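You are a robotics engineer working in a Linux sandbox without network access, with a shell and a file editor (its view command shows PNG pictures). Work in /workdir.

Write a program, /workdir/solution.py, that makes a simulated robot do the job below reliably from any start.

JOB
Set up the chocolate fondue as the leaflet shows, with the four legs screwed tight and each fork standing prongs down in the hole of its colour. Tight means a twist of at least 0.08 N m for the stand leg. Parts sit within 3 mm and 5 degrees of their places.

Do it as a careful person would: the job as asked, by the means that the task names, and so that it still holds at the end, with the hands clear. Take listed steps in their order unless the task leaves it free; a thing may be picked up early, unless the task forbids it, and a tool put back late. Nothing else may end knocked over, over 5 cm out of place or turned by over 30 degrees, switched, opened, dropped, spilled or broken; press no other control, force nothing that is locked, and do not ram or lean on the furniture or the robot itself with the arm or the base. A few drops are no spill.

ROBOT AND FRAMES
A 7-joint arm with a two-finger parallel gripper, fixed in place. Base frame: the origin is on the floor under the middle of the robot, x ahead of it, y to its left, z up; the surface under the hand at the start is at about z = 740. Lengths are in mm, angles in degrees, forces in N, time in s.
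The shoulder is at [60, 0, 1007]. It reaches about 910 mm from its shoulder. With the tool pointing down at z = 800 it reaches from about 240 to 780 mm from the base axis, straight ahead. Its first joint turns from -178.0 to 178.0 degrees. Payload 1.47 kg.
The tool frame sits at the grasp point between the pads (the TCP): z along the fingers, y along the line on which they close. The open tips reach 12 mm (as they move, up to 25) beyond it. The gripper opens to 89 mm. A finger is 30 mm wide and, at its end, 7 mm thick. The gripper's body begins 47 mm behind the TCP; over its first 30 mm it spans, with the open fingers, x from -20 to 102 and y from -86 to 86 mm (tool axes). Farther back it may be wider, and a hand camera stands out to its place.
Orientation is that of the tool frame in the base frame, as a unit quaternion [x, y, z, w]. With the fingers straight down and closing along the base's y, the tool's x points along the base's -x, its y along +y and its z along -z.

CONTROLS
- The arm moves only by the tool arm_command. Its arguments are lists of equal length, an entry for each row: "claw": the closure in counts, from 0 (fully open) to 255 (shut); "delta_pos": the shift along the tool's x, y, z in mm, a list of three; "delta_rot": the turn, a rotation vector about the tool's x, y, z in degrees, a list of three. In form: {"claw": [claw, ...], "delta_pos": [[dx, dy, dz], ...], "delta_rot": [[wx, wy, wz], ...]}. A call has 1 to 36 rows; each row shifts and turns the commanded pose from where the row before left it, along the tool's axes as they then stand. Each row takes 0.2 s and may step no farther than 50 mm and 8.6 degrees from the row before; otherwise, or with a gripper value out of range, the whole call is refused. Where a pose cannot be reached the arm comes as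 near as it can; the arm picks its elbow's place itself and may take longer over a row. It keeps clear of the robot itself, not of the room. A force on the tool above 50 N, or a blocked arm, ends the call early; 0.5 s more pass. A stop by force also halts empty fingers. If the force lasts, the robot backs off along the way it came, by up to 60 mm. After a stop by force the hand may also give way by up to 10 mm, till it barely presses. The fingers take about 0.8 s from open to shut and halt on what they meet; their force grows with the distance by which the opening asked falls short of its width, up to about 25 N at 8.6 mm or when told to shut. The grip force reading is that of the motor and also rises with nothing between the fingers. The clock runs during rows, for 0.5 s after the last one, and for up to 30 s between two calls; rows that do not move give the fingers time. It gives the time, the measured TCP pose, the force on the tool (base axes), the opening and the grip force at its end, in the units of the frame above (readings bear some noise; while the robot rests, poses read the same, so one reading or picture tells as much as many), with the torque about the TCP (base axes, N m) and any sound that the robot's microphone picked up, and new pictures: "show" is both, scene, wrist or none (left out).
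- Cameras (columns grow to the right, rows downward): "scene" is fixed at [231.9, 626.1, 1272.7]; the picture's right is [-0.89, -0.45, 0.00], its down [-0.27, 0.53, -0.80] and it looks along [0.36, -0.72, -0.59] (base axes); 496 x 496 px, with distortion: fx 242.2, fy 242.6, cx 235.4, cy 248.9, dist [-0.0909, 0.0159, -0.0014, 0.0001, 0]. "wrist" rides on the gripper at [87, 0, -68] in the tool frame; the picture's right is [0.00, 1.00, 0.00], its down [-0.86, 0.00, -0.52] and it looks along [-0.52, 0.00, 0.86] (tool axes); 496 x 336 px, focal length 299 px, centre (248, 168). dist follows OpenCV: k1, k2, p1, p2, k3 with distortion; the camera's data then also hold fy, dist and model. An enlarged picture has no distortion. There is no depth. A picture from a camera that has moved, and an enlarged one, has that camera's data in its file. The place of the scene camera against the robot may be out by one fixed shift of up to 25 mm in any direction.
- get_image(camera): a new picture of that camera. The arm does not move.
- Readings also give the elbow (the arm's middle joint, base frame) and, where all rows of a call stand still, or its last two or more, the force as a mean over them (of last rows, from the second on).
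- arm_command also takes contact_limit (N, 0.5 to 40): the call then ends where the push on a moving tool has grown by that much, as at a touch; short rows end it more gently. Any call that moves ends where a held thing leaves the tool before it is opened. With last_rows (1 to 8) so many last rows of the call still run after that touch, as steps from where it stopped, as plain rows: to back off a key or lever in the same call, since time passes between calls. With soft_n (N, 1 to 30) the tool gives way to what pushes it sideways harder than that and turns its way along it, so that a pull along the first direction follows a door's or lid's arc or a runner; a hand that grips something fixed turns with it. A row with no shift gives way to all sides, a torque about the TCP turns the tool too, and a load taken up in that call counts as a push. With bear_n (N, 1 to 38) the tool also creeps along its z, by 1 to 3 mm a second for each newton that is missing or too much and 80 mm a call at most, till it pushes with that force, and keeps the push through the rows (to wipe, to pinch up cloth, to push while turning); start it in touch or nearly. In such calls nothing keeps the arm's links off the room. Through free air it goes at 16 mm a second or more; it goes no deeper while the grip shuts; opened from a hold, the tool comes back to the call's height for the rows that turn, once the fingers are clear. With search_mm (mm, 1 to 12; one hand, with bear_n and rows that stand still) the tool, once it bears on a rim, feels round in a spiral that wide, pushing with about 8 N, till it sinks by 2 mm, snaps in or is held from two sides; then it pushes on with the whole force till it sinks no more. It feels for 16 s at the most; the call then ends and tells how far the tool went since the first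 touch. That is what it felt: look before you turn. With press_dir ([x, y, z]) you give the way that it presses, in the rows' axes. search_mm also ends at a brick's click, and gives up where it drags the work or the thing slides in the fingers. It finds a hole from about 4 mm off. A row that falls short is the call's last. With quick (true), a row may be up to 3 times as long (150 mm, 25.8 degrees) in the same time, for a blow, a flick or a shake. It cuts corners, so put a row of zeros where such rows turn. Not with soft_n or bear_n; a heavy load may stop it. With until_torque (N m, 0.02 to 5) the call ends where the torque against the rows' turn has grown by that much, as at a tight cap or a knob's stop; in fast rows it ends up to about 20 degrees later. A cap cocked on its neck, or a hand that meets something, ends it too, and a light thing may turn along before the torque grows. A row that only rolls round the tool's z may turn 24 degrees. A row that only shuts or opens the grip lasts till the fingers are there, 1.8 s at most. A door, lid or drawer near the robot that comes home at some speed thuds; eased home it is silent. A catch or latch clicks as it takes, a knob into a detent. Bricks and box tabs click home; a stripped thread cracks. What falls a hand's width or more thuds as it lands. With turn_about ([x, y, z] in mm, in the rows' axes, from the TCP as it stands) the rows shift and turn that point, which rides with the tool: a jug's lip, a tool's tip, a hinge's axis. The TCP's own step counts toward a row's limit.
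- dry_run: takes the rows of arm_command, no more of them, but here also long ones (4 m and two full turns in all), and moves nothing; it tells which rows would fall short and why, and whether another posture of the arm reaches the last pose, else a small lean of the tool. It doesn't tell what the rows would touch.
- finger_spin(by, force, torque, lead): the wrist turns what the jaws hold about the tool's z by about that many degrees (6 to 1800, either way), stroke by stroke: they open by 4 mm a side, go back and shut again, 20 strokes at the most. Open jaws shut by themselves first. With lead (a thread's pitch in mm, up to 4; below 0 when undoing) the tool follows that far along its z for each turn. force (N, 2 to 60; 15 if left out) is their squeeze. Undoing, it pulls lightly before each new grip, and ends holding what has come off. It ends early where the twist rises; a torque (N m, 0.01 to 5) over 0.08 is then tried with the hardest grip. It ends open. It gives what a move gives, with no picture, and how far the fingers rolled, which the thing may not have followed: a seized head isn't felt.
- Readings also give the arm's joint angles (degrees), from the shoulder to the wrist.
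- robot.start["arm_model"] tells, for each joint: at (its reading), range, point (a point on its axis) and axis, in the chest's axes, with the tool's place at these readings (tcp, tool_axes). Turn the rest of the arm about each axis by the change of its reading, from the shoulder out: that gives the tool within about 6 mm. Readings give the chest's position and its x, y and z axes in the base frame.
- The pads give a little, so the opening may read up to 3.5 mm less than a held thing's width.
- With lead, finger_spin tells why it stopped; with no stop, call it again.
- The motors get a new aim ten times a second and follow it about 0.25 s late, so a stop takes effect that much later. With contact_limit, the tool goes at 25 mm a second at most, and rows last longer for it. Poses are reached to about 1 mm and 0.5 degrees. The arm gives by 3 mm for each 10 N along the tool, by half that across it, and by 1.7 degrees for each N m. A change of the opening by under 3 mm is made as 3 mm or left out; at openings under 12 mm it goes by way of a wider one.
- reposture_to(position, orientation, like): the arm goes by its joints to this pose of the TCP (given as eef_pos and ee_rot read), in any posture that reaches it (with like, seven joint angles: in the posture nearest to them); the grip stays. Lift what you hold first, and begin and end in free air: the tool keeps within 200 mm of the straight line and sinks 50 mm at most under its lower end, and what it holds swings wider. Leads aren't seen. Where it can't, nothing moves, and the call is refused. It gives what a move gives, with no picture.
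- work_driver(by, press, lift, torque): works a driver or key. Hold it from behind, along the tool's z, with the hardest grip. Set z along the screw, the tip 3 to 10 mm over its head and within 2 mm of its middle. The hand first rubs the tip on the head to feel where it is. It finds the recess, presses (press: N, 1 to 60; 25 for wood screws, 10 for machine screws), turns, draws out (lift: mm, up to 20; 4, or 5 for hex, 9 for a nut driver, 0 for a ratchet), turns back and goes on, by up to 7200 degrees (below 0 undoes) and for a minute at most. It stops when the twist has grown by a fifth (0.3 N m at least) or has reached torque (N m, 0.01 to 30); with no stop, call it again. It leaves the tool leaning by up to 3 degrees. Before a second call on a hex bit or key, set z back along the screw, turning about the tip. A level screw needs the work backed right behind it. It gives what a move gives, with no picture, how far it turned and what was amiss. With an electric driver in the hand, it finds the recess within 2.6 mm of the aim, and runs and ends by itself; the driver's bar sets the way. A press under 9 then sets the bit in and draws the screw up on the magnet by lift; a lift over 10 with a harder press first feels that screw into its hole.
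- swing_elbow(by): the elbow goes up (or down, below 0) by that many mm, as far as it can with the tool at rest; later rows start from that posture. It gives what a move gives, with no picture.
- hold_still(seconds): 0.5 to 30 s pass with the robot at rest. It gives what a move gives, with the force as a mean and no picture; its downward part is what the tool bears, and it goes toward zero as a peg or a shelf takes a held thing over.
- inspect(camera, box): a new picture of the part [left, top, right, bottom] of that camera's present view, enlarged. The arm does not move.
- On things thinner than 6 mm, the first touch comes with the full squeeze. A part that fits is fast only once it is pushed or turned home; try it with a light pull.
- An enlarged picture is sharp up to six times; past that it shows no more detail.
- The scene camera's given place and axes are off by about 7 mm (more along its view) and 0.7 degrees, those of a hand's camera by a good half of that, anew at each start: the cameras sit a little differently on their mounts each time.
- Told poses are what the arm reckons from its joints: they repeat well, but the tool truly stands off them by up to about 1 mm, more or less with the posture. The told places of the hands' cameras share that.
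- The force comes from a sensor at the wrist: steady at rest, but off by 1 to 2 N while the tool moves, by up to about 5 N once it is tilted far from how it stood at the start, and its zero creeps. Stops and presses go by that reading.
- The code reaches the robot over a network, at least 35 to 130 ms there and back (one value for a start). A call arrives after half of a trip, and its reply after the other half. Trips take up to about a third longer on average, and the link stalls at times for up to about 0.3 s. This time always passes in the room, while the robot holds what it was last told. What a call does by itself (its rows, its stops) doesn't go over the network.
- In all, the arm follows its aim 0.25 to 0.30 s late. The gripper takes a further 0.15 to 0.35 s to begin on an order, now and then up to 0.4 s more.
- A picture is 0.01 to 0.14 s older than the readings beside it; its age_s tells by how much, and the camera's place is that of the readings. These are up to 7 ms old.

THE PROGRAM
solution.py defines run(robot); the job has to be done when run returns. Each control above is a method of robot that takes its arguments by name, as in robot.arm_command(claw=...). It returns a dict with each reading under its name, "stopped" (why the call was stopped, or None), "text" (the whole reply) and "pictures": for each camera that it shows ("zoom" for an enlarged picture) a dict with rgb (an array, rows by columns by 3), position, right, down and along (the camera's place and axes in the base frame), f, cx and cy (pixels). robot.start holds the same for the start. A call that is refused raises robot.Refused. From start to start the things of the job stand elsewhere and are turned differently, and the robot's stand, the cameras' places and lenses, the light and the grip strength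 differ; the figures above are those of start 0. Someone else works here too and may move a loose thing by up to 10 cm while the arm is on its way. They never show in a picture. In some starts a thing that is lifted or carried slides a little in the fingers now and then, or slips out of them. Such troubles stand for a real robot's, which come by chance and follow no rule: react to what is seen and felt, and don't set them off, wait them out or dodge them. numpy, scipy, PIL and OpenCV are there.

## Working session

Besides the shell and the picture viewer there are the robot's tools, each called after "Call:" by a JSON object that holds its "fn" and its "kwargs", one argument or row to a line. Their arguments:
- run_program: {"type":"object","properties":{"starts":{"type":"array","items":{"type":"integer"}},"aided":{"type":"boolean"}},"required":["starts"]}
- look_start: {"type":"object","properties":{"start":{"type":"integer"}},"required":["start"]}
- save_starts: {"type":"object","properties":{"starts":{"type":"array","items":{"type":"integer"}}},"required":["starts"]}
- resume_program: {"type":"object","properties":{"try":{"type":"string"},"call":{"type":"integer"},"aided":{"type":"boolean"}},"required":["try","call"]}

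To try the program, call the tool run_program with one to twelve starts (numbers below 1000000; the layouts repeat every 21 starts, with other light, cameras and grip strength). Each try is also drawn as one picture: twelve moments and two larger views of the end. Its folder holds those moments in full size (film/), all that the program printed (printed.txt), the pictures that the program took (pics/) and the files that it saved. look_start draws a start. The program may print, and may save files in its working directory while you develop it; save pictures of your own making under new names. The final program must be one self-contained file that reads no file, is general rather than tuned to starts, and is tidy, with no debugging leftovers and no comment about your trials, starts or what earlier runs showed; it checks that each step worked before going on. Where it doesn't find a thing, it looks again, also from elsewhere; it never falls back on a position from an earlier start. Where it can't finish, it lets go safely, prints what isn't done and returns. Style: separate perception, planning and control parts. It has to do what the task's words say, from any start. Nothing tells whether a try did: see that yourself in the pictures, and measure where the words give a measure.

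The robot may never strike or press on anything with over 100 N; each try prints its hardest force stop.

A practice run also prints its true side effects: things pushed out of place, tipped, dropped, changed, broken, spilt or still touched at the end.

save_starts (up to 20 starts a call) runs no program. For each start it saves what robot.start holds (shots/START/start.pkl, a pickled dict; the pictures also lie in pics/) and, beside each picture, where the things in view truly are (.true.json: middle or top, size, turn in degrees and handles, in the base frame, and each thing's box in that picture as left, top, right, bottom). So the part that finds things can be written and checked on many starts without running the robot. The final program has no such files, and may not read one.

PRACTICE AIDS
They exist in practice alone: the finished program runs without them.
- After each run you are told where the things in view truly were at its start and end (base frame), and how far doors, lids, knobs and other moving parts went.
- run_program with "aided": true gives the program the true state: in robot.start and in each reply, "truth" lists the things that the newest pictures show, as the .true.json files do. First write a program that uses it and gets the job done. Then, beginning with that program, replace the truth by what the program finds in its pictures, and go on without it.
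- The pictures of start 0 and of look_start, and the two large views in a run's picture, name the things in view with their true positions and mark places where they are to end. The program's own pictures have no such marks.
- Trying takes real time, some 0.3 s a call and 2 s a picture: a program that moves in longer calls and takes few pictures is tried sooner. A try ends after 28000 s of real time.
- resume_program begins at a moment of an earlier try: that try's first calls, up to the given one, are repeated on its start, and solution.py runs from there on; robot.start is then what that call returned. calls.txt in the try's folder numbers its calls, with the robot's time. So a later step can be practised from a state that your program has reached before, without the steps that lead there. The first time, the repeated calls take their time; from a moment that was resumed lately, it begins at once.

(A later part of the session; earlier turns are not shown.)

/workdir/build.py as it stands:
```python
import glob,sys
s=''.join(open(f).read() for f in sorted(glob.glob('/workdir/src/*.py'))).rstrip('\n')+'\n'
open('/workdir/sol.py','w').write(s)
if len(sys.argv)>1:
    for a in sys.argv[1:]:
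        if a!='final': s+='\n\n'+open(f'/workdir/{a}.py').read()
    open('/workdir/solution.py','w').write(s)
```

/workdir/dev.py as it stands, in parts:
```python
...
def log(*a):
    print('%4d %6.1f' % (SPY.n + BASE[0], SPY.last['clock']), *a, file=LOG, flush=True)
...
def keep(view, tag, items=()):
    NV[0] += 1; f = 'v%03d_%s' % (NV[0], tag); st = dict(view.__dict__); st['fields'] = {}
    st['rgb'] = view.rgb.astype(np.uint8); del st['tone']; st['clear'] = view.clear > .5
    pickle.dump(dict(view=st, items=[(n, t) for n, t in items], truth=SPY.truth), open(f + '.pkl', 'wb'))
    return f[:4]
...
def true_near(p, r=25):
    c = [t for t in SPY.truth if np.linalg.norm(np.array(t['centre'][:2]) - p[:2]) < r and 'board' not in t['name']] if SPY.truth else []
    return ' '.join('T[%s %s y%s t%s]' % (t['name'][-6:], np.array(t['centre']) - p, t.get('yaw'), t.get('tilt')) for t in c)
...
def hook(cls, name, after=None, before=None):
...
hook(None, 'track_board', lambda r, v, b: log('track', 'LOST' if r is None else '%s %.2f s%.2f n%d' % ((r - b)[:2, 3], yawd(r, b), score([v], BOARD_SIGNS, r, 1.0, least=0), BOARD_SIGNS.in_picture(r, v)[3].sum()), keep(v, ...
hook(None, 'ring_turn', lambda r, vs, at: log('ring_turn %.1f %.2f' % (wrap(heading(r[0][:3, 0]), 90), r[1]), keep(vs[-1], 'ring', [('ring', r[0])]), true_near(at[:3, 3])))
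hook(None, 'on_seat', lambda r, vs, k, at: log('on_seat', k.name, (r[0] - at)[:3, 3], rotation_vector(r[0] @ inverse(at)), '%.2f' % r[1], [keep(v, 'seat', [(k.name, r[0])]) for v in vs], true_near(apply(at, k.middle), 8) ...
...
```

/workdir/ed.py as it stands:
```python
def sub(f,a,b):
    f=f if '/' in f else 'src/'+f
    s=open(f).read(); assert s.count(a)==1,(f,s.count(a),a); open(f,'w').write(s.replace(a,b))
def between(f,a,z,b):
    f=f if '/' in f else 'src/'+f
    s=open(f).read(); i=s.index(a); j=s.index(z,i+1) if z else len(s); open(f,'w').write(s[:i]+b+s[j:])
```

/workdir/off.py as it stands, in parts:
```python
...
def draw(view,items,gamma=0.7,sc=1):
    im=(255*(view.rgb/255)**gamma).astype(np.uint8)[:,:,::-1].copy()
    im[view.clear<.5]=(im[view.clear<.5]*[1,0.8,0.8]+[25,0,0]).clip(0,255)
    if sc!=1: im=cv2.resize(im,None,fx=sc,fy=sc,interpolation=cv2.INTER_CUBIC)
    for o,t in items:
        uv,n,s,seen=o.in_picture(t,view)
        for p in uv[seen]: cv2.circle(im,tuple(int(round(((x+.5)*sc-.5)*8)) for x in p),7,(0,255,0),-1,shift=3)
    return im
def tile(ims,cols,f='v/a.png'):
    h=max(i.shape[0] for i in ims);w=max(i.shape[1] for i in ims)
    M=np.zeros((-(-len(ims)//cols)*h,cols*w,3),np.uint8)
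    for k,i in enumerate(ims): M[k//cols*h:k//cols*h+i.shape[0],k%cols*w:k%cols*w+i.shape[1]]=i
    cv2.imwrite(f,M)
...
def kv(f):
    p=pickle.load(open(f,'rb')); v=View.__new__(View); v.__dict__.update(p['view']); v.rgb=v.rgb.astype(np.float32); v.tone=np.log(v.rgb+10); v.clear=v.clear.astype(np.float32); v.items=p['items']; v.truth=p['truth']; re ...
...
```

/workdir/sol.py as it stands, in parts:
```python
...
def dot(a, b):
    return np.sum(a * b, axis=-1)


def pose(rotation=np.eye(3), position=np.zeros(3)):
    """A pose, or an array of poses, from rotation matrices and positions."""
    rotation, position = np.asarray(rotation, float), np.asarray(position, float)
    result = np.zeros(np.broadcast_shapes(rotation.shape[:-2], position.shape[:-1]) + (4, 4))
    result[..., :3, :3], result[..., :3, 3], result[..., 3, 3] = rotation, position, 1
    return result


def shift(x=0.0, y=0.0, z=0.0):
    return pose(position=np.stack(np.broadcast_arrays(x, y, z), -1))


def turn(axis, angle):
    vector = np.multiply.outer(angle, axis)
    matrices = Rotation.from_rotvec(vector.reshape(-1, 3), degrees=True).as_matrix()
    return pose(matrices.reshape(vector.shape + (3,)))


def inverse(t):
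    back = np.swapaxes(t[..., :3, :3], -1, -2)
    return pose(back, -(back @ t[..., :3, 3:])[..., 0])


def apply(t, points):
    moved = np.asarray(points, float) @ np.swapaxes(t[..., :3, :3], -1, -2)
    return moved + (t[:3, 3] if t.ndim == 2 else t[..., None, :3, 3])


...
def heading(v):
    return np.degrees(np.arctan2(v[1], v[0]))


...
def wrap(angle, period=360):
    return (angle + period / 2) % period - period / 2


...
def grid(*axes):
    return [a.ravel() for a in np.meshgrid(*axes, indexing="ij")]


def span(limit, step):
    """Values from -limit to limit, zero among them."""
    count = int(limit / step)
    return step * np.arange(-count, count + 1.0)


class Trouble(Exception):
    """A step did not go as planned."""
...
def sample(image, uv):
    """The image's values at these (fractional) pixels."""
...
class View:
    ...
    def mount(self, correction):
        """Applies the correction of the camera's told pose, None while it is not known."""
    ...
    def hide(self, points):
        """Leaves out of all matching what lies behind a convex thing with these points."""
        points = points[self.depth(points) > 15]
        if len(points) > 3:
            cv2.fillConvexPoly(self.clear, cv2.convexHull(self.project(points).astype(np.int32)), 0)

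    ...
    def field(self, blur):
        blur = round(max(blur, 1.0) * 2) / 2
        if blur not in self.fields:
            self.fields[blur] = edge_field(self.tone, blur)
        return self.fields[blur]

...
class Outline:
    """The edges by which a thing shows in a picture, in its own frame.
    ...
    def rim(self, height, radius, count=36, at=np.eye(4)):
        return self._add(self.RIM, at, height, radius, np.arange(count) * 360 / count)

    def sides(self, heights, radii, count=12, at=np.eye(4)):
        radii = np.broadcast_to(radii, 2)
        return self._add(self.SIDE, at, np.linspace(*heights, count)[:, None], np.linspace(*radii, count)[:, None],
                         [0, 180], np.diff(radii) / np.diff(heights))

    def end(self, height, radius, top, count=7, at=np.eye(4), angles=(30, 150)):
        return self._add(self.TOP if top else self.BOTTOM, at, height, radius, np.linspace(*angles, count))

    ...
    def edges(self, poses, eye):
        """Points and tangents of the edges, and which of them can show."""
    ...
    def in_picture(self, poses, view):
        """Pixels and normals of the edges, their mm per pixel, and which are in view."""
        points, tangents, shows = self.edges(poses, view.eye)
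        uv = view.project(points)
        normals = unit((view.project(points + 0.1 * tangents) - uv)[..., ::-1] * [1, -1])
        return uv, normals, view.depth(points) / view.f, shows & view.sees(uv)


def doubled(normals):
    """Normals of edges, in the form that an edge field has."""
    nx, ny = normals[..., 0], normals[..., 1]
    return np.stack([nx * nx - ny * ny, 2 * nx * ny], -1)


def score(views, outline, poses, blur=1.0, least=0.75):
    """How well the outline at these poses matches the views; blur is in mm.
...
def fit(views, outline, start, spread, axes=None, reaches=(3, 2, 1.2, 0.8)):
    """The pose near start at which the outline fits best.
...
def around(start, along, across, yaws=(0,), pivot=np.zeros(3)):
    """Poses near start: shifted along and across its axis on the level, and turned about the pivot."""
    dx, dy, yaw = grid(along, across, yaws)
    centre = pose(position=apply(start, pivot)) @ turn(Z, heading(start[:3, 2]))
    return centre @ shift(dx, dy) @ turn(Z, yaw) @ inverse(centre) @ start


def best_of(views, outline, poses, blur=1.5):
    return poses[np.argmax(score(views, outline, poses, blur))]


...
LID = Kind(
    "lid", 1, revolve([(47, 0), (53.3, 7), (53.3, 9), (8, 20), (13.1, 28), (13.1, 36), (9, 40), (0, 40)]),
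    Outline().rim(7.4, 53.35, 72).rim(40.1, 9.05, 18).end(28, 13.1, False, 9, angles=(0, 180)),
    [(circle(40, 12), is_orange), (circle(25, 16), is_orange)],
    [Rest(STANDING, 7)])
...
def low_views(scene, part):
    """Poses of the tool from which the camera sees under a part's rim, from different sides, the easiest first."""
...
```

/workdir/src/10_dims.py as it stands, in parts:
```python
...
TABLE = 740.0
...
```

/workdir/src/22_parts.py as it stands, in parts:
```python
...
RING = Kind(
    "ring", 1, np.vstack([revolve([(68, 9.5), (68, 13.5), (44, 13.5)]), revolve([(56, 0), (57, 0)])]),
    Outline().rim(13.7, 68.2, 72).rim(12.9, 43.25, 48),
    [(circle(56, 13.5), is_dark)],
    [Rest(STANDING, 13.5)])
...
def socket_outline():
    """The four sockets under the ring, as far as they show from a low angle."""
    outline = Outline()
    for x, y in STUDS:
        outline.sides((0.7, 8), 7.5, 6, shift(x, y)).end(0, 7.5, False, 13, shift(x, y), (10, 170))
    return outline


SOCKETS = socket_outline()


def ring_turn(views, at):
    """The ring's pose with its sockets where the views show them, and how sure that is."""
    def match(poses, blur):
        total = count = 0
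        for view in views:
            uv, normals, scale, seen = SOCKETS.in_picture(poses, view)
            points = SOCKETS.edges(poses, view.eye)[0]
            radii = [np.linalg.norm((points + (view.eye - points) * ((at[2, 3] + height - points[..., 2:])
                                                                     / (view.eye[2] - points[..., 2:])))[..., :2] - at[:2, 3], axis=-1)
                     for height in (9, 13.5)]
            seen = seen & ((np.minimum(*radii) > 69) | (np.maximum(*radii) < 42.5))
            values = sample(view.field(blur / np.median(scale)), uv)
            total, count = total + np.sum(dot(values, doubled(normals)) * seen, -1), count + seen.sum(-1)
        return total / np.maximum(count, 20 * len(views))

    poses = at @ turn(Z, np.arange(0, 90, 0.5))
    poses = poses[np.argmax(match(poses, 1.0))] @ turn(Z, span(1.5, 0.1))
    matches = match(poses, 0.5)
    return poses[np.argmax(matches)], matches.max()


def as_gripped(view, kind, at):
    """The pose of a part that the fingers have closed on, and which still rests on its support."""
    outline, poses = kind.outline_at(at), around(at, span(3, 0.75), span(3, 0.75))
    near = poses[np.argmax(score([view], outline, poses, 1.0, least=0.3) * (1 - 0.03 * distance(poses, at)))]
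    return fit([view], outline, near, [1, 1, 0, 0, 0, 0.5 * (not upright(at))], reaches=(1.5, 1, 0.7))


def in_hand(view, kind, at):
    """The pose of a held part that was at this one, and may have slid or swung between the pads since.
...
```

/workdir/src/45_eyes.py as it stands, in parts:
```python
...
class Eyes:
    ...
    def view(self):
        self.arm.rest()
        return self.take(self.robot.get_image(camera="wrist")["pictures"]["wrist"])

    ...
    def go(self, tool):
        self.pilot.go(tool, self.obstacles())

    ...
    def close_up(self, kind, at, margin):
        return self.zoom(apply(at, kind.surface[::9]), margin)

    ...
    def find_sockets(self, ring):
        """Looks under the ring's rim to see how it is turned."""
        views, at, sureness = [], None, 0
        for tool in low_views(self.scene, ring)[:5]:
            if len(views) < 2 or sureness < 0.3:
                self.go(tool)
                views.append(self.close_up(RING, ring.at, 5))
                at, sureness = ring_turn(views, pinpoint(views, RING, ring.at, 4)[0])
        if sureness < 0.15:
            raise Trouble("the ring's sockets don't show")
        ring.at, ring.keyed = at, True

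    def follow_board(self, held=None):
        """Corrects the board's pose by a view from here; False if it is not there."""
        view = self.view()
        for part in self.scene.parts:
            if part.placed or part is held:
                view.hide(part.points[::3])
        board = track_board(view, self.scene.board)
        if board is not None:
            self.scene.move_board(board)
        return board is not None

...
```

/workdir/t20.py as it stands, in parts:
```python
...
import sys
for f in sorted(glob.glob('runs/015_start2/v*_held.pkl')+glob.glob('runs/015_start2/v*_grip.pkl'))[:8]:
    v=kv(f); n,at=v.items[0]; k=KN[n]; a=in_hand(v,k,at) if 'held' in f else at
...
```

```bash
cd /workdir && cat ed.py && python3 - <<'E'
from ed import *
between('22_parts.py','SOCKETS = socket_outline()','def as_gripped','''SOCKETS = socket_outline()
RING_FROM_LOW = Outline().rim(13.6, 68.1, 72).rim(13.2, 43.8, 48).end(9.3, 68.1, False, 24, angles=(20, 160)).sides((10, 13), 68.2, 3)
RING_TURNS = np.arange(0, 90, 0.5)


def socket_matches(view, at):
    """How well a view from a low angle shows the sockets of the ring at this pose, for each of the ring's turns."""
    def shifted(start, limit):
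        across = pose(view.camera[:3, :3], at[:3, 3])
        return across @ shift(*grid(span(limit, 0.5), span(limit, 0.5))) @ inverse(across) @ start

    def radius_of_sight(height):
        share = (at[2, 3] + height - points[..., 2:]) / (view.eye[2] - points[..., 2:])
        return np.linalg.norm((points + (view.eye - points) * share - at[:3, 3])[..., :2], axis=-1)

    at = best_of([view], RING_FROM_LOW, shifted(at, 5), 0.7)
    poses = shifted(at, 0.5)[:, None] @ at_turns(at)
    uv, normals, scale, seen = SOCKETS.in_picture(poses, view)
    points = SOCKETS.edges(poses, view.eye)[0]
    radii = radius_of_sight(9), radius_of_sight(13.5)
    seen &= (np.minimum(*radii) > 69) | (np.maximum(*radii) < 42.5)
    values = dot(sample(view.field(0.6 / np.median(scale)), uv), doubled(normals))
    return np.max(np.sum(values * seen, -1) / np.maximum(seen.sum(-1), 20), axis=0)


def best_turn(matches):
    """The ring's turn that matches best, and by how much it beats all quite different ones."""
    best = RING_TURNS[np.argmax(matches)]
    return best, matches.max() - matches[np.abs(wrap(RING_TURNS - best, 90)) > 8].max()


'''.replace('shifted(at, 0.5)[:, None] @ at_turns(at)','shifted(at, 0.5)[:, None] @ turn(Z, RING_TURNS)'))
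between('45_eyes.py','        views, at, sureness = [], None, 0','    def follow_board','''        matches, lead = [], 0
        for tool in low_views(self.scene, ring):
            if len(matches) < 2 or lead < 0.6:
                with suppress(Trouble):
                    self.go(tool)
                    matches.append(socket_matches(self.close_up(RING, ring.at, 6), ring.at))
                    angle, lead = best_turn(sum(matches))
        if lead < 0.2:
            raise Trouble("the ring's sockets don't show")
        ring.at, ring.keyed = ring.at @ turn(Z, angle), True

''')
sub('./dev.py',"hook(None, 'ring_turn', lambda r, vs, at: log('ring_turn %.1f %.2f' % (wrap(heading(r[0][:3, 0]), 90), r[1]), keep(vs[-1], 'ring', [('ring', r[0])]), true_near(at[:3, 3])))",
"hook(None, 'socket_matches', lambda r, v, at: log('ring_turn %.1f %.2f' % (wrap(heading(at[:3, 0]) + best_turn(r)[0], 90), best_turn(r)[1]), keep(v, 'ring', [('ring', at)]), true_near(at[:3, 3])))")
E
grep -n "on_seat \(lid\|pot\|tea\|ring\|dish\)\|sit right" runs/021_*/log.txt | sed 's/  */ /g; s/runs.021_start//; s/\[ /[/g; s/log.txt:[0-9]*://' | grep -v "on_seat dish" | cut -c1-200 | sed "s/'//g"
```

```text
def sub(f,a,b):
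    f=f if '/' in f else 'src/'+f
    s=open(f).read(); assert s.count(a)==1,(f,s.count(a),a); open(f,'w').write(s.replace(a,b))
def between(f,a,z,b):
    f=f if '/' in f else 'src/'+f
    s=open(f).read(); i=s.index(a); j=s.index(z,i+1) if z else len(s); open(f,'w').write(s[:i]+b+s[j:])
108/ 468 1120.5 on_seat tea light holder [0.1 1. -0. ] [-0.1 0.3 0. ] 0.60 [v075, v076] T[holder [0.5 0.2 0.5] y-163.0 t0]
108/ 547 1227.8 on_seat tea light [0.3 0.5 -0.1] [-0. 0.1 -0. ] 0.77 [v089, v090] T[holder [0.3 -1.1 -7.4] y-164.0 t0] T[light [0.3 -0.1 0.6] y-83.0 t0]
108/ 701 1504.6 on_seat ring [0.4 0.5 -0.2] [0.6 0.7 0. ] 0.74 [v124, v125] T[holder [0.7 0.3 -74.5] y-164.0 t0] T[light [0.7 1.3 -66.5] y-83.0 t0] T[t ring [0.7 0.3 0.5] y88.0 t0]
108/ 745 1563.0 on_seat pot [1.3 1.2 0.1] [-0.1 -0.2 -2.8] 0.83 [v134, v135] T[ue pot [1.1 1.9 -0.7] y-94.0 t0]
108/ 791 1628.7 on_seat lid [-1.9 -2.9 0.6] [0.1 -0. -0. ] 0.74 [v142, v143] T[holder [-0.8 -1.2 -141.2] y-164.0 t0] T[light [-0.8 -0.2 -133.2] y-83.0 t0] T[t ring [-0.8 -2.2 -66.2] y88.0 t0] T[ot
108/ 791 1628.7 TROUBLE the lid does not sit right | [fill, install, seat] [594.8 175.4 1007.6] w88.5
108/ 833 1676.3 on_seat lid [-1.2 -0.6 0.7] [0. 0. -0.] 0.77 [v154, v155] T[holder [-0.8 -1. -141.2] y-164.0 t0] T[light [-0.8 -0. -133.2] y-83.0 t0] T[t ring [-0.8 -2. -66.2] y88.0 t0] T[ot lid [
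109/ 558 1316.8 on_seat tea light holder [0.1 -0.6 0.8] [0.1 -0.1 0. ] 0.70 [v098, v099] T[holder [-1.5 -0.2 0.8] y-129.0 t0]
109/ 617 1420.3 on_seat tea light [1.3 -1. 0.5] [-0.5 0.1 0. ] 0.79 [v111, v112] T[holder [-0.7 0.3 -7.1] y-125.0 t0] T[light [0.3 0.3 0.9] y-118.0 t0]
109/1220 2448.3 on_seat ring [0.3 0.2 -0.4] [1.6 -0.1 -0. ] 0.73 [v233, v234] T[holder [-0.6 0.4 -74.2] y-125.0 t0] T[light [0.4 0.4 -66.2] y-118.0 t0] T[t ring [-0.6 1.4 0.8] y-45.0 t0]
109/1262 2512.9 on_seat pot [1.8 2. 1.6] [1.3 -0.5 1.8] 0.80 [v241, v242] T[ue pot [0.9 1.5 -0.4] y-43.0 t0]
109/1262 2512.9 TROUBLE the pot does not sit right | [fill, install, seat] [469.4 370.1 1007.8] w88.8
109/1319 2587.1 on_seat pot [0.8 -0.2 0.7] [0. -0.1 13.2] 0.82 [v256, v257] T[ue pot [5.8 -4.5 -0.4] y-31.0 t0]
109/1319 2587.1 TROUBLE the pot does not sit right | [fill, install, seat] [470.1 369.9 1006.6] w88.3
109/1362 2642.2 on_seat pot [1.1 -0.5 0.7] [-0.3 -0.1 -1.5] 0.82 [v267, v268] T[ue pot [-0.5 0.5 -0.4] y-46.0 t0]
109/1407 2703.2 on_seat lid [0.6 1.1 0.5] [0.5 0.4 0. ] 0.67 [v275, v276] T[t ring [-2.3 2.4 -65.9] y-45.0 t0] T[ot lid [-0.3 2.4 1.1] y-120.0 t0]
112/ 475 1202.2 on_seat tea light holder [0.6 -0.5 0. ] [-0.7 -0.4 -0. ] 0.68 [v072, v073] T[holder [-1.9 1.1 -0. ] y-82.0 t0]
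112/ 518 1261.4 on_seat tea light [0.8 -0.2 -0.2] [-0.2 -0.2 -0. ] 0.77 [v080, v081] T[holder [-1.6 1.7 -7.9] y-81.0 t0] T[light [-1.6 1.7 0.1] y-85.0 t0]
113/ 456 1151.6 on_seat tea light holder [1.2 0.5 0.7] [-0.3 -0.3 -0. ] 0.60 [v067, v068] T[holder [3.1 0.2 0.4] y-168.0 t0]
113/ 496 1206.7 on_seat tea light [0.9 -0.3 0. ] [-1. -0.6 0. ] 0.76 [v075, v076] T[holder [1.7 -0.1 -7.5] y-167.0 t0] T[light [2.7 -0.1 0.5] y24.0 t0]
113/ 543 1279.6 on_seat ring [1.1 -0.6 1.4] [-0.2 -0.1 -0. ] 0.63 [v085, v086] T[holder [3.1 0.2 -74.6] y-167.0 t0] T[light [4.1 0.2 -66.6] y24.0 t0] T[t ring [2.1 -0.8 0.4] y-47.0 t0]
113/ 580 1333.9 on_seat pot [0.7 0.8 0.1] [1.5 0.3 -0.3] 0.73 [v093, v094] T[ue pot [2.7 -0.6 -0.8] y-48.0 t0]
113/ 624 1398.5 on_seat lid [1.1 -3.3 0.3] [-0. 0.3 -0. ] 0.64 [v101, v102] T[holder [2.4 -0.6 -141.3] y-167.0 t0] T[light [3.4 -0.6 -133.3] y24.0 t0] T[t ring [2.4 -1.6 -66.3] y-48.0 t0] T[ot lid
113/ 624 1398.5 TROUBLE the lid does not sit right | [fill, install, seat] [433.1 424.1 1007.5] w88.8
113/ 665 1453.3 on_seat lid [-0.2 -2.9 0.6] [0. -0. -0.] 0.61 [v112, v113] T[t ring [1.5 -1.7 -66.3] y-47.0 t0] T[ot lid [2.5 -3.7 0.7] y-121.0 t0]
113/ 665 1453.3 TROUBLE the lid does not sit right | [fill, install, seat] [433.4 423.4 1007.2] w88.8
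113/ 706 1511.2 on_seat lid [1.1 -3.4 0.4] [-0. 0.2 0. ] 0.63 [v123, v124] T[t ring [2.7 -1.6 -66.3] y-48.0 t0] T[ot lid [2.7 -3.6 0.7] y-119.0 t0]
113/ 706 1511.2 TROUBLE the lid does not sit right | [fill, install, seat] [432.8 424.4 1007.6] w88.8
113/ 753 1572.5 on_seat lid [1.1 -3.4 0.7] [-0.1 0.1 0. ] 0.62 [v134, v135] T[t ring [2.4 -1.6 -66.3] y-48.0 t0] T[ot lid [2.4 -3.6 0.7] y-119.0 t0]
113/ 753 1572.5 TROUBLE the lid does not sit right | [fill, install, seat] [432.7 423.5 1008.2] w88.8
113/ 921 1804.9 TROUBLE the front right dish does not sit right | [fill, install, seat] [431. 423.1 1007.5] w88.4
113/1298 2437.8 on_seat lid [-0.7 -0. 0.5] [0. -0.1 -0. ] 0.71 [v236, v237] T[t ring [2.3 -1.7 -66.3] y-47.0 t0] T[ot lid [1.3 -0.7 0.7] y-119.0 t0]
114/ 534 1147.3 on_seat tea light holder [1.1 0.4 0.8] [0.2 -0.3 -0. ] 0.69 [v108, v109] T[holder [1. 1.1 0. ] y-121.0 t0]
114/ 577 1203.8 on_seat tea light [-0.1 -0.3 0.1] [0.3 -0.4 0. ] 0.78 [v116, v117] T[holder [-0. -0.3 -7.9] y-121.0 t0] T[light [-0. 0.7 0.1] y-21.0 t0]
115/ 444 1090.8 on_seat tea light holder [-0.4 0.1 -2.2] [3.5 0.6 0. ] 0.61 [v067, v068] T[holder [0.3 0.1 -0. ] y-151.0 t0]
115/ 444 1090.8 TROUBLE the tea light holder does not sit right | [fill, install, seat] [467.9 372.2 1008.2] w88.8
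115/ 523 1201.8 on_seat tea light holder [0.1 -0.2 -2.3] [2.1 -1.8 0. ] 0.61 [v080, v081] T[holder [0. 0.4 -0. ] y-135.0 t0]
115/ 567 1258.4 on_seat tea light [1.6 1.4 0.2] [0.1 0.3 0. ] 0.80 [v088, v089] T[holder [1.2 1.4 -7.9] y-135.0 t0] T[light [1.2 1.4 0.1] y-20.0 t0]
115/ 612 1325.5 on_seat ring [0.4 0.4 -0.6] [-1. -0.2 -0. ] 0.76 [v098, v099] T[holder [1.3 1.5 -75. ] y-135.0 t0] T[light [1.3 1.5 -67. ] y-20.0 t0] T[t ring [0.3 0.5 0. ] y135.0 t0]
115/ 656 1389.4 on_seat pot [1.3 1.5 0.8] [0.3 -0.5 1.8] 0.86 [v107, v108] T[ue pot [1.1 1.4 -1.2] y-43.0 t0]
115/ 697 1443.7 on_seat lid [-0.2 -0.9 0.5] [0. 0.1 0. ] 0.72 [v115, v116] T[holder [-1. -0.6 -141.7] y-135.0 t0] T[light [-1. -0.6 -133.7] y-20.0 t0] T[t ring [-2. -1.6 -66.7] y135.0 t0] T[ot lid
116/ 450 1097.4 on_seat tea light holder [-0.3 -0.1 0.2] [0.1 0. 0. ] 0.63 [v066, v067] T[holder [-1.2 0.1 0.5] y64.0 t0]
116/ 493 1151.8 on_seat tea light [0.8 -1.2 0.6] [-0.5 -0.1 -0. ] 0.76 [v074, v075] T[holder [-0.8 0.2 -7.4] y64.0 t0] T[light [-0.8 -0.8 0.6] y-116.0 t0]
116/ 576 1279.3 on_seat ring [0.6 0. 0.3] [0.5 -0.1 0. ] 0.78 [v091, v092] T[holder [-1.2 0.1 -74.5] y64.0 t0] T[light [-1.2 -0.9 -66.5] y-116.0 t0] T[t ring [-1.2 0.1 0.5] y-48.0 t0]
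116/ 616 1334.3 on_seat pot [0.8 -0.8 0.3] [0. -0.3 1.1] 0.81 [v099, v100] T[ue pot [-0.1 -1.1 -0.7] y-137.0 t0]
116/ 654 1393.2 on_seat lid [-3. -0.4 0.5] [0.2 -0.1 0. ] 0.75 [v107, v108] T[holder [-1.9 0.9 -141.2] y64.0 t0] T[light [-1.9 -0.1 -133.2] y-116.0 t0] T[t ring [-1.9 0.9 -66.2] y-48.0 t0] T[ot li
116/ 654 1393.2 TROUBLE the lid does not sit right | [fill, install, seat] [493. -361.9 1007.6] w88.8
116/ 697 1442.5 on_seat lid [-0.3 0.2 0.5] [0.1 -0.2 0. ] 0.78 [v118, v119] T[t ring [-1.8 0.8 -66.2] y-48.0 t0] T[ot lid [-1.8 0.8 0.8] y152.0 t0]
118/ 507 1234.4 on_seat tea light holder [0.9 0.3 -0. ] [-0.3 -0.1 -0. ] 0.68 [v077, v078] T[holder [0.7 -0.3 0.2] y175.0 t0]
118/ 549 1292.1 on_seat tea light [0.7 -0.2 -0.5] [-0.1 -0.1 0. ] 0.70 [v085, v086] T[holder [-0.2 -0.7 -7.7] y176.0 t0] T[light [0.8 0.3 0.3] y-23.0 t0]
118/ 605 1406.5 on_seat ring [0.3 0.1 -0.1] [0.3 0.1 0. ] 0.72 [v098, v099] T[holder [0.7 -0.3 -74.8] y176.0 t0] T[light [1.7 0.7 -66.8] y-23.0 t0] T[t ring [0.7 -0.3 0.2] y-90.0 t0]
118/ 643 1462.9 on_seat pot [0.6 -0.4 -0.2] [-0.2 -0.3 -1. ] 0.83 [v106, v107] T[ue pot [1.3 -0.3 -1. ] y-91.0 t0]
118/ 686 1520.4 on_seat lid [0.7 -0.3 -0.2] [0.3 0.2 0. ] 0.76 [v114, v115] T[holder [0.3 0.1 -141.5] y176.0 t0] T[light [1.3 1.1 -133.5] y-23.0 t0] T[t ring [0.3 0.1 -66.5] y-90.0 t0] T[ot lid [1
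119/ 507 1240.0 on_seat tea light holder [1.4 1.1 -1.9] [2.1 -1.6 0. ] 0.65 [v076, v077] T[holder [1.9 1.3 0.4] y109.0 t0]
119/ 546 1291.9 on_seat tea light [0. 0.3 -0.3] [0.1 -0.2 0. ] 0.75 [v084, v085] T[holder [-0.6 0.3 -7.5] y109.0 t0] T[light [0.4 1.3 0.5] y-24.0 t0]
119/ 624 1439.3 on_seat ring [0.5 0.3 -0.4] [-0.6 -0.3 0. ] 0.75 [v104, v105] T[holder [1. 1.8 -74.6] y109.0 t0] T[light [2. 2.8 -66.6] y-24.0 t0] T[t ring [1. 0.8 0.4] y-45.0 t0]
119/ 668 1502.0 on_seat pot [1.4 0.5 -0.2] [0.2 -0.1 0.1] 0.79 [v112, v113] T[ue pot [1.9 1.4 -0.8] y-45.0 t0]
119/ 710 1563.3 on_seat lid [-0.5 -2.6 0.2] [0. 0.1 -0. ] 0.73 [v121, v122] T[holder [-0.5 0.9 -141.3] y109.0 t0] T[light [0.5 1.9 -133.3] y-24.0 t0] T[t ring [-0.5 -0.1 -66.3] y-45.0 t0] T[ot lid
119/ 710 1563.3 TROUBLE the lid does not sit right | [fill, install, seat] [402.2 437. 1007.2] w88.8
119/ 755 1616.0 on_seat lid [0.7 0.2 0.2] [-0. 0.1 0. ] 0.77 [v133, v134] T[t ring [-0.6 0.2 -66.3] y-45.0 t0] T[ot lid [1.4 1.2 0.7] y-118.0 t0]
120/ 541 1265.5 on_seat tea light holder [-0.5 -0.5 0.2] [-0.3 0. -0. ] 0.65 [v082, v083] T[holder [-1.2 -0.2 -0. ] y55.0 t0]
120/ 582 1334.7 on_seat tea light [-1.1 -0. -0.2] [-0.6 0.3 0. ] 0.76 [v090, v091] T[holder [-0.6 0.4 -7.9] y61.0 t0] T[light [-1.6 0.4 0.1] y159.0 t0]
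120/ 653 1467.6 on_seat ring [0.1 0.4 -0.2] [0.5 0.4 0. ] 0.72 [v105, v106] T[holder [-0.6 0.5 -75. ] y61.0 t0] T[light [-1.6 0.5 -67. ] y158.0 t0] T[t ring [-0.6 0.5 0. ] y88.0 t0]
120/ 705 1538.9 on_seat pot [0.8 -0.4 0.7] [-0. -0.3 -2. ] 0.81 [v116, v117] T[ue pot [0.8 0.7 -1.2] y-94.0 t0]
120/ 740 1584.7 on_seat lid [0.8 0.1 0.6] [0. -0. 0.] 0.73 [v124, v125] T[holder [-1.4 0.7 -141.7] y61.0 t0] T[light [-2.4 0.7 -133.7] y158.0 t0] T[t ring [-0.4 0.7 -66.7] y88.0 t0] T[ot lid [0.6 
```

```bash
cd /workdir && sed -n '/STATE ==== pot/,/STATE ==== back left dish/p' runs/021_start113/log.txt | sed 's/  */ /g; s/\[ /[/g; s/T\[\(holder\| light\)[^]]*\][^]]*\]//g' | grep -v "above\|reposture" | cut -c1-200 | head -48; sed -n '/STATE ==== lid/,/STATE ==== back left dish/p' runs/021_start116/log.txt | sed 's/  */ /g; s/\[ /[/g; s/T\[\(holder\| light\)[^]]*\][^]]*\]//g' | grep -v "above\|reposture" | cut -c1-200 | head -12
```

```text
 544 1281.0 STATE ==== pot
 547 1285.0 plan pot c23 w8 h33 ln90 sk0 cam+0 tilt0 END [29. 34. -0. 87. 0. 60. -60.] cpu 87
 551 1292.1 measure pot ok 0.72 L0.73 [673.8 275.7 771. ] moved [2.4 -0.5 0. ] 0.3 v088
 561 1304.6 gripped w7.6 [-1.6 1.3 0. ] [0. 0. 0.] 0.37 v089
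 564 1312.1 in_hand w7.6 [0. -0.6 1.4] [1.5 -0. -0. ] 0.28 0.42 v090 T[ue pot [2.5 0.4 0.3] y-48.0 t1]
 565 1312.1 track [0.8 -0.2] -0.01 s0.51 n185 v091
 571 1323.8 lowered 0.2 touch [56. 40. -7. 72. 4. 69. 51.]
 579 1333.9 track [-0.7 0.1] 0.03 s0.61 n434 v092
 580 1333.9 on_seat pot [0.7 0.8 0.1] [1.5 0.3 -0.3] 0.73 ['v093', 'v094'] T[ue pot [2.7 -0.6 -0.8] y-48.0 t0]
 581 1335.3 STATE ==== lid
 584 1339.1 plan lid c4 w26 h24 ln90 sk0 cam+0 tilt0 END [36. 2. -5. 134. 0. 44. 1.] cpu 89
 588 1345.1 measure lid ok 0.60 L0.75 [429.1 226.3 760. ] moved [-1.8 1.2 0. ] 0.0 v096
 600 1360.3 gripped w25.6 [0.2 0.6 0. ] [0. 0. 0.] 0.47 v097
 603 1366.9 in_hand w25.6 [-0. -0.9 -1.7] [-0. 0. -0.] 0.33 0.66 v098  T[light [4.2 -1.5 -156.3] y24.0 t0] T[t ring [3.2 -2.5 -89.3] y-47.0 t0] T[ot lid [2.2 0.5 -0.3] y-122.0 t0]
 604 1366.9 track [0.6 0.2] -0.13 s0.69 n263 v099
 614 1380.0 lowered 5.7 touch [53. 28. -6. 84. 3. 68. 4.]
 615 1389.4 > arm_command {'bear_n': 5, 'search_mm': 4} | mean force: [0.8, -0.4, 3.73] ; ft_torque: [-0.09, 0.15, 0.05] ; gripper_width: 25.6 ; the tool went since the first touch: [-0.8, -3.4, -4.0]
 615 1389.4 settled [-0.8 -3.4 -4. ]
 623 1398.5 track [-0.7 -0.1] 0.06 s0.61 n434 v100
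 624 1398.5 on_seat lid [1.1 -3.3 0.3] [-0. 0.3 -0. ] 0.64 ['v101', 'v102']  T[light [3.4 -0.6 -133.3] y24.0 t0] T[t ring [2.4 -1.6 -66.3] y-48.0 t0] T[ot lid [2.4 -2.6 0.7] y-122.0 t0]
 624 1398.5 TROUBLE the lid does not sit right | ['fill', 'install', 'seat'] [433.1 424.1 1007.5] w88.8
 630 1402.8 measure fork ok 0.65 L0.48 [198.3 721.3 764. ] moved [-0.9 -1.4 0. ] 0.0 v105
 631 1402.8 measure fork ok 0.63 L0.50 [303.5 611.6 764. ] moved [1. -0.8 0. ] 0.0 v106
 631 1402.8 plan lid c2 w26 h24 ln90 sk0 cam+0 tilt0 END [47. 26. 2. 76. -1. 78. 6.] cpu 91
 635 1409.3 measure lid ok 0.74 L0.69 [460. 450.1 905.6] moved [0.2 -0.2 0. ] 0.0 v107
 645 1422.0 gripped w25.6 [-0.4 -0.1 0. ] [0. 0. -0.] 0.43 v108
 648 1425.7 in_hand w25.6 [-0. -0.3 -0.5] [-0. -0. 0.] 0.59 0.63 v109 T[t ring [1.8 -1.3 -88.3] y-47.0 t0] T[ot lid [1.8 0.7 -0.3] y-122.0 t1]
 649 1425.7 track [0.8 0.2] -0.08 s0.68 n270 v110
 655 1434.7 lowered 5.3 touch [52. 27. -4. 85. 2. 68. 4.]
 656 1444.0 > arm_command {'bear_n': 5, 'search_mm': 4} | mean force: [0.92, -0.11, 3.72] ; ft_torque: [-0.08, 0.2, 0.04] ; gripper_width: 25.6 ; the tool went since the first touch: [-2.0, -4.6, -2.2
 656 1444.0 settled [-1.6 -4.9 -3.4]
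 664 1453.3 track [-0.9 -0.1] 0.07 s0.59 n433 v111
 665 1453.3 on_seat lid [-0.2 -2.9 0.6] [0. -0. -0.] 0.61 ['v112', 'v113'] T[t ring [1.5 -1.7 -66.3] y-47.0 t0] T[ot lid [2.5 -3.7 0.7] y-121.0 t0]
 665 1453.3 TROUBLE the lid does not sit right | ['fill', 'install', 'seat'] [433.4 423.4 1007.2] w88.8
 671 1457.6 measure fork ok 0.64 L0.49 [197.8 721.6 764. ] moved [-1.4 -1. 0. ] -0.1 v116
 672 1457.6 measure fork ok 0.63 L0.51 [303.2 611.8 764. ] moved [0.8 -0.6 0. ] 0.1 v117
 672 1457.6 plan lid c1 w26 h24 ln90 sk0 cam+0 tilt0 END [48. 26. 1. 77. -0. 78. 6.] cpu 93
 676 1464.0 measure lid ok 0.75 L0.68 [459.3 450.4 906. ] moved [1. -0.3 0. ] 0.0 v118
 685 1476.2 gripped w25.6 [-0.2 0. -0. ] [0. 0. 0.] 0.49 v119
 688 1480.0 in_hand w25.6 [0. -0.4 -0.3] [0. 0. -0.] 0.64 0.65 v120 T[t ring [1.3 -1.5 -87.2] y-47.0 t0] T[ot lid [2.3 -0.5 -1.2] y-121.0 t0]
 689 1480.0 track [1.1 0.4] -0.07 s0.68 n273 v121
 696 1489.8 lowered 5.9 touch [50. 28. -2. 84. 1. 69. 5.]
 697 1502.0 > arm_command {'bear_n': 5, 'search_mm': 4} | mean force: [0.0, -0.25, 3.67] ; ft_torque: [-0.03, 0.19, 0.05] ; gripper_width: 25.6 ; the tool went since the first touch: [-1.0, -4.4, -3.4
 697 1502.0 settled [-0.7 -4.4 -4.4]
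 705 1511.2 track [-1.3 -0.4] 0.09 s0.62 n434 v122
 706 1511.2 on_seat lid [1.1 -3.4 0.4] [-0. 0.2 0. ] 0.63 ['v123', 'v124'] T[t ring [2.7 -1.6 -66.3] y-48.0 t0] T[ot lid [2.7 -3.6 0.7] y-119.0 t0]
 706 1511.2 TROUBLE the lid does not sit right | ['fill', 'install', 'seat'] [432.8 424.4 1007.6] w88.8
 712 1515.6 measure fork ok 0.65 L0.48 [197.9 721.7 764. ] moved [-1.3 -1. 0. ] -0.0 v127
 617 1335.7 STATE ==== lid
 620 1339.6 plan lid c16 w26 h26 ln82 sk0 cam-1 tilt7 END [-55. -5. 2. 140. 1. 53. 6.] cpu 89
 624 1345.5 measure lid ok 0.85 L0.86 [274.7 -279.1 760. ] moved [-0.2 -0.3 0. ] 0.0 v102
 636 1360.4 gripped w26.0 [-0.4 -0.6 0.1] [0. 0. 0.] 0.64 v103
 639 1367.2 in_hand w26.0 [-0.1 -0. -0.4] [-0. -0. -0.] 0.56 0.55 v104  T[light [-1.3 -0.3 -154.3] y-116.0 t0] T[t ring [-1.3 0.7 -87.3] y-48.0 t0] T[ot lid [-0.3 -0.3 -0.3] y151.0 t0]
 640 1367.2 track [0.6 -0.1] -0.01 s0.73 n224 v105
 644 1374.0 lowered 4.5 touch [-35. 36. -8. 70. 6. 82. 4.]
 645 1384.1 > arm_command {'bear_n': 5, 'search_mm': 4} | mean force: [0.14, 1.06, 3.27] ; ft_torque: [0.04, 0.15, 0.03] ; gripper_width: 25.6 ; the tool went since the first touch: [-3.7, 0.1, -2.8] 
 645 1384.1 settled [-4. 0.1 -4.6]
 653 1393.2 track [-0.5 -0. ] 0.03 s0.60 n429 v106
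 654 1393.2 on_seat lid [-3. -0.4 0.5] [0.2 -0.1 0. ] 0.75 ['v107', 'v108']  T[light [-1.9 -0.1 -133.2] y-116.0 t0] T[t ring [-1.9 0.9 -66.2] y-48.0 t0] T[ot lid [-3.9 -0.1 0.8] y152.0 t0]
 654 1393.2 TROUBLE the lid does not sit right | ['fill', 'install', 'seat'] [493. -361.9 1007.6] w88.8
```

```bash
cd /workdir && python3 build.py dev e6 && cat > t39.py <<'E'
from off import *
import re
ims=[]
for d in sorted(glob.glob('runs/021*')):
    for f in sorted(glob.glob(d+'/v*_held.pkl')):
        h=kv(f)
        if h.items[0][0]!='lid': continue
        n=int(os.path.basename(f)[1:4]); g='%s/v%03d_board.pkl'%(d,n+1)
        if not os.path.exists(g): continue
        v=kv(g); lid=h.items[1][1]; v.clear[:]=0; v.mount(inverse(v.told)@v.camera); v.hide(apply(lid,LID.surface[::3]))
        T={t['name'][-3:]:np.array(t['centre']) for t in v.truth}
        if 'pot' not in T or 'lid' not in T: print(d,n,'no truth',[t['name'] for t in v.truth]); continue
        start=shift(*lid[:2,3],TABLE+91)
        O=Outline().rim(61.2,52.35,96).rim(61.2,48.85,96)
        poses=around(start,span(5,.5),span(5,.5)); near=poses[np.argmax(score([v],O,poses,1.0,least=.1))]
        at=fit([v],O,near,[1,1,0,0,0,0],reaches=(1.5,1,.7))
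        print(d[-3:],n,'est',(at-lid)[:2,3],'true',(T['pot']-T['lid'])[:2],'%.2f'%score([v],O,at,.8,least=.1),O.in_picture(at,v)[3].sum())
        if len(ims)<6 and n%2: ims.append(draw(v,[(O,at),(LID.outline,lid)]))
tile(ims,3)
E
python3 t39.py
```

```text
108 139 est [-0.95 -0.03] true [-35.   2.] 0.59 24
108 151 est [-1.02 -2.  ] true [-34.   0.] 0.68 30
109 272 est [-3.21 -1.53] true [-25. -22.] 0.70 21
113 98 est [-0.8  -4.39] true [-23. -25.] 0.78 17
113 109 est [ 0.05 -1.82] true [-24. -24.] 0.66 31
113 120 est [ 0.33 -1.98] true [-24. -24.] 0.67 24
113 131 est [ 0.83 -1.88] true [-24. -23.] 0.70 31
113 233 est [ 0.52 -1.6 ] true [-23. -24.] 0.60 36
115 112 est [-3.96 -3.01] true [-25. -24.] 0.81 22
116 104 est [ 0.49 -0.33] true [-22.  24.] 0.74 63
116 115 est [-1.75  1.26] true [-24.  26.] 0.74 32
118 111 est [-2.43 -1.08] true [-31.  -1.] 0.69 23
119 118 est [-1.79 -2.78] true [-22. -23.] 0.54 18
119 130 est [-0.45 -1.49] true [-24. -25.] 0.61 35
120 121 est [-2.78  0.81] true [-32.   3.] 0.85 21
```

View /workdir/v/a.png

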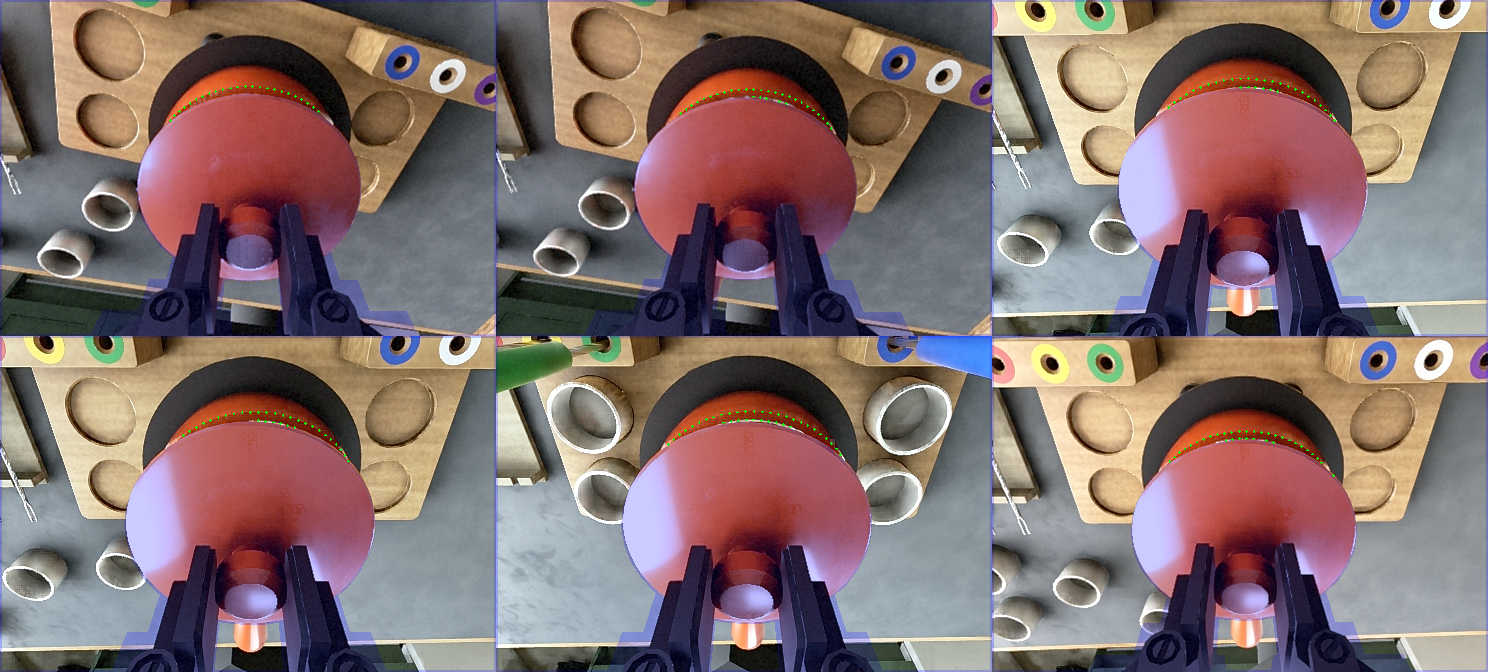

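```bash
cd /workdir && for s in 108 109 115 119; do echo == $s; sed -n '/STATE ==== pot/,/STATE ==== lid/p' runs/021_start$s/log.txt | sed 's/  */ /g; s/\[ /[/g; s/T\[\(holder\| light\)[^]]*\][^]]*\]//g' | grep -v "above\|reposture\|measure\|> arm" | cut -c1-150 | head -21; done
```

```text
== 108
 702 1505.8 STATE ==== pot
 706 1509.9 plan pot c13 w8 h33 ln90 sk0 cam+0 tilt0 END [-6. 49. -1. 62. 1. 70. -63.] cpu 98
 710 1516.8 plan pot c12 w8 h33 ln90 sk0 cam+0 tilt0 END [-5. 51. -1. 58. 1. 71. -45.] cpu 99
 725 1534.8 gripped w8.1 [-0.3 -0.3 -0. ] [0. 0. 0.] 0.67 v130
 728 1541.7 in_hand w8.1 [-1.4 -0.2 4.3] [-0.1 2.1 -0. ] 0.41 0.69 v131 T[ue pot [2. 2. -0.3] y-94.0 t3]
 729 1541.7 track [0.1 0.7] 0.00 s0.70 n121 v132
 735 1550.0 lowered 10.8 touch [12. 32. 14. 83. -7. 67. 14.]
 736 1553.9 settled [-0.5 -0.3 -11.9]
 744 1563.0 track [-0.2 -0.2] -0.04 s0.64 n441 v133
 745 1563.0 on_seat pot [1.3 1.2 0.1] [-0.1 -0.2 -2.8] 0.83 ['v134', 'v135'] T[ue pot [1.1 1.9 -0.7] y-94.0 t0]
 746 1564.4 STATE ==== lid
== 109
1221 2449.9 STATE ==== pot
1224 2454.3 plan pot c46 w8 h35 ln82 sk0 cam+1 tilt7 END [18. 55. 1. 52. 6. 69. -60.] cpu 159
1240 2476.2 gripped w8.4 [1.4 0.1 0.2] [0. 0. 0.] 0.44 v237
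1244 2487.5 in_hand w8.4 [-0.3 0.6 2. ] [0.2 0. 0. ] 0.19 0.42 v238 T[ue pot [2. 0.5 2.6] y-42.0 t0]
1245 2487.5 track [0. 0.] 0.00 s0.74 n35 v239
1252 2498.0 lowered 9.6 touch [55. 38. -14. 76. 1. 67. 88.]
1253 2501.9 settled [-0.2 -0.6 -12. ]
1261 2512.9 track [0.4 -0.2] 0.00 s0.58 n107 v240
1262 2512.9 on_seat pot [1.8 2. 1.6] [1.3 -0.5 1.8] 0.80 ['v241', 'v242'] T[ue pot [0.9 1.5 -0.4] y-43.0 t0]
1262 2512.9 TROUBLE the pot does not sit right | ['fill', 'install', 'seat'] [469.4 370.1 1007.8] w88.8
1268 2517.1 plan pot c3 w8 h33 ln90 sk0 cam+0 tilt0 END [45. 22. 2. 89. -0. 68. -0.] cpu 161
1272 2524.3 plan pot c4 w8 h33 ln90 sk0 cam+0 tilt0 END [44. 23. 3. 88. -1. 68. 3.] cpu 162
1275 2528.5 plan pot c3 w8 h33 ln90 sk0 cam+0 tilt0 END [46. 24. 1. 87. 0. 68. 6.] cpu 164
1278 2532.5 plan pot c6 w8 h33 ln90 sk0 cam+0 tilt0 END [44. 25. 4. 86. -1. 68. 12.] cpu 165
1281 2536.5 plan pot c6 w8 h33 ln90 sk0 cam+0 tilt0 END [39. 21. -2. 90. 1. 67. 6.] cpu 167
1284 2541.3 plan pot c6 w8 h33 ln90 sk0 cam+0 tilt0 END [39. 22. -2. 90. 1. 67. 3.] cpu 168
1297 2558.6 gripped w8.1 [-0.1 -0.2 -0. ] [0. 0. 0.] 0.41 v252
1300 2562.6 in_hand w8.1 [-0. 0.1 0. ] [-0.3 0. -0. ] 0.39 0.47 v253 T[ue pot [2.7 -3.8 -0.9] y-33.0 t1]
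1301 2562.6 track [0. 0.] 0.00 s0.50 n25 v254
1309 2574.1 lowered 11.7 touch [47. 28. -12. 91. 7. 62. -12.]
1310 2577.5 settled [1.4 1. -10.2]
== 115
 613 1326.9 STATE ==== pot
 616 1331.0 plan pot c33 w8 h35 ln82 sk0 cam+1 tilt7 END [21. 54. 0. 54. 6. 66. -42.] cpu 87
 620 1337.2 plan pot c33 w8 h35 ln82 sk0 cam+1 tilt7 END [22. 55. 0. 53. 4. 65. -27.] cpu 88
 635 1355.2 gripped w8.2 [0.3 -1.6 0.1] [0. 0. 0.] 0.55 v103
 638 1361.7 in_hand w7.9 [0.2 0.1 -1.4] [-0.3 0. -0. ] 0.33 0.50 v104 T[ue pot [2.4 -1.9 0.5] y-42.0 t2]
 639 1361.7 track [0.3 -0.1] -0.05 s0.58 n177 v105
 646 1372.3 lowered 9.1 touch [43. 32. 5. 85. -11. 60. 69.]
 647 1379.2 settled [0.4 1.6 -8.2]
 655 1389.4 track [-0.1 0. ] 0.03 s0.58 n423 v106
 656 1389.4 on_seat pot [1.3 1.5 0.8] [0.3 -0.5 1.8] 0.86 ['v107', 'v108'] T[ue pot [1.1 1.4 -1.2] y-43.0 t0]
 657 1390.7 STATE ==== lid
== 119
 625 1440.7 STATE ==== pot
 628 1444.7 plan pot c23 w8 h33 ln90 sk0 cam+0 tilt0 END [33. 33. -1. 88. 1. 59. -42.] cpu 110
 644 1466.5 gripped w7.9 [-0.4 0.3 0. ] [0. 0. 0.] 0.42 v108
 647 1473.7 in_hand w7.9 [0. 0.3 0.2] [1.4 0. -0. ] 0.20 0.39 v109 T[ue pot [1.3 0.3 1.2] y-46.0 t1]
 648 1473.7 track [0.4 -0.3] 0.04 s0.57 n155 v110
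 658 1487.8 lowered 9.6 touch [61. 39. -11. 73. 7. 70. 64.]
 659 1491.4 settled [0. 0.4 -10.3]
 667 1502.0 track [-0.3 0.4] -0.00 s0.68 n430 v111
 668 1502.0 on_seat pot [1.4 0.5 -0.2] [0.2 -0.1 0.1] 0.79 ['v112', 'v113'] T[ue pot [1.9 1.4 -0.8] y-45.0 t0]
 669 1503.4 STATE ==== lid
```

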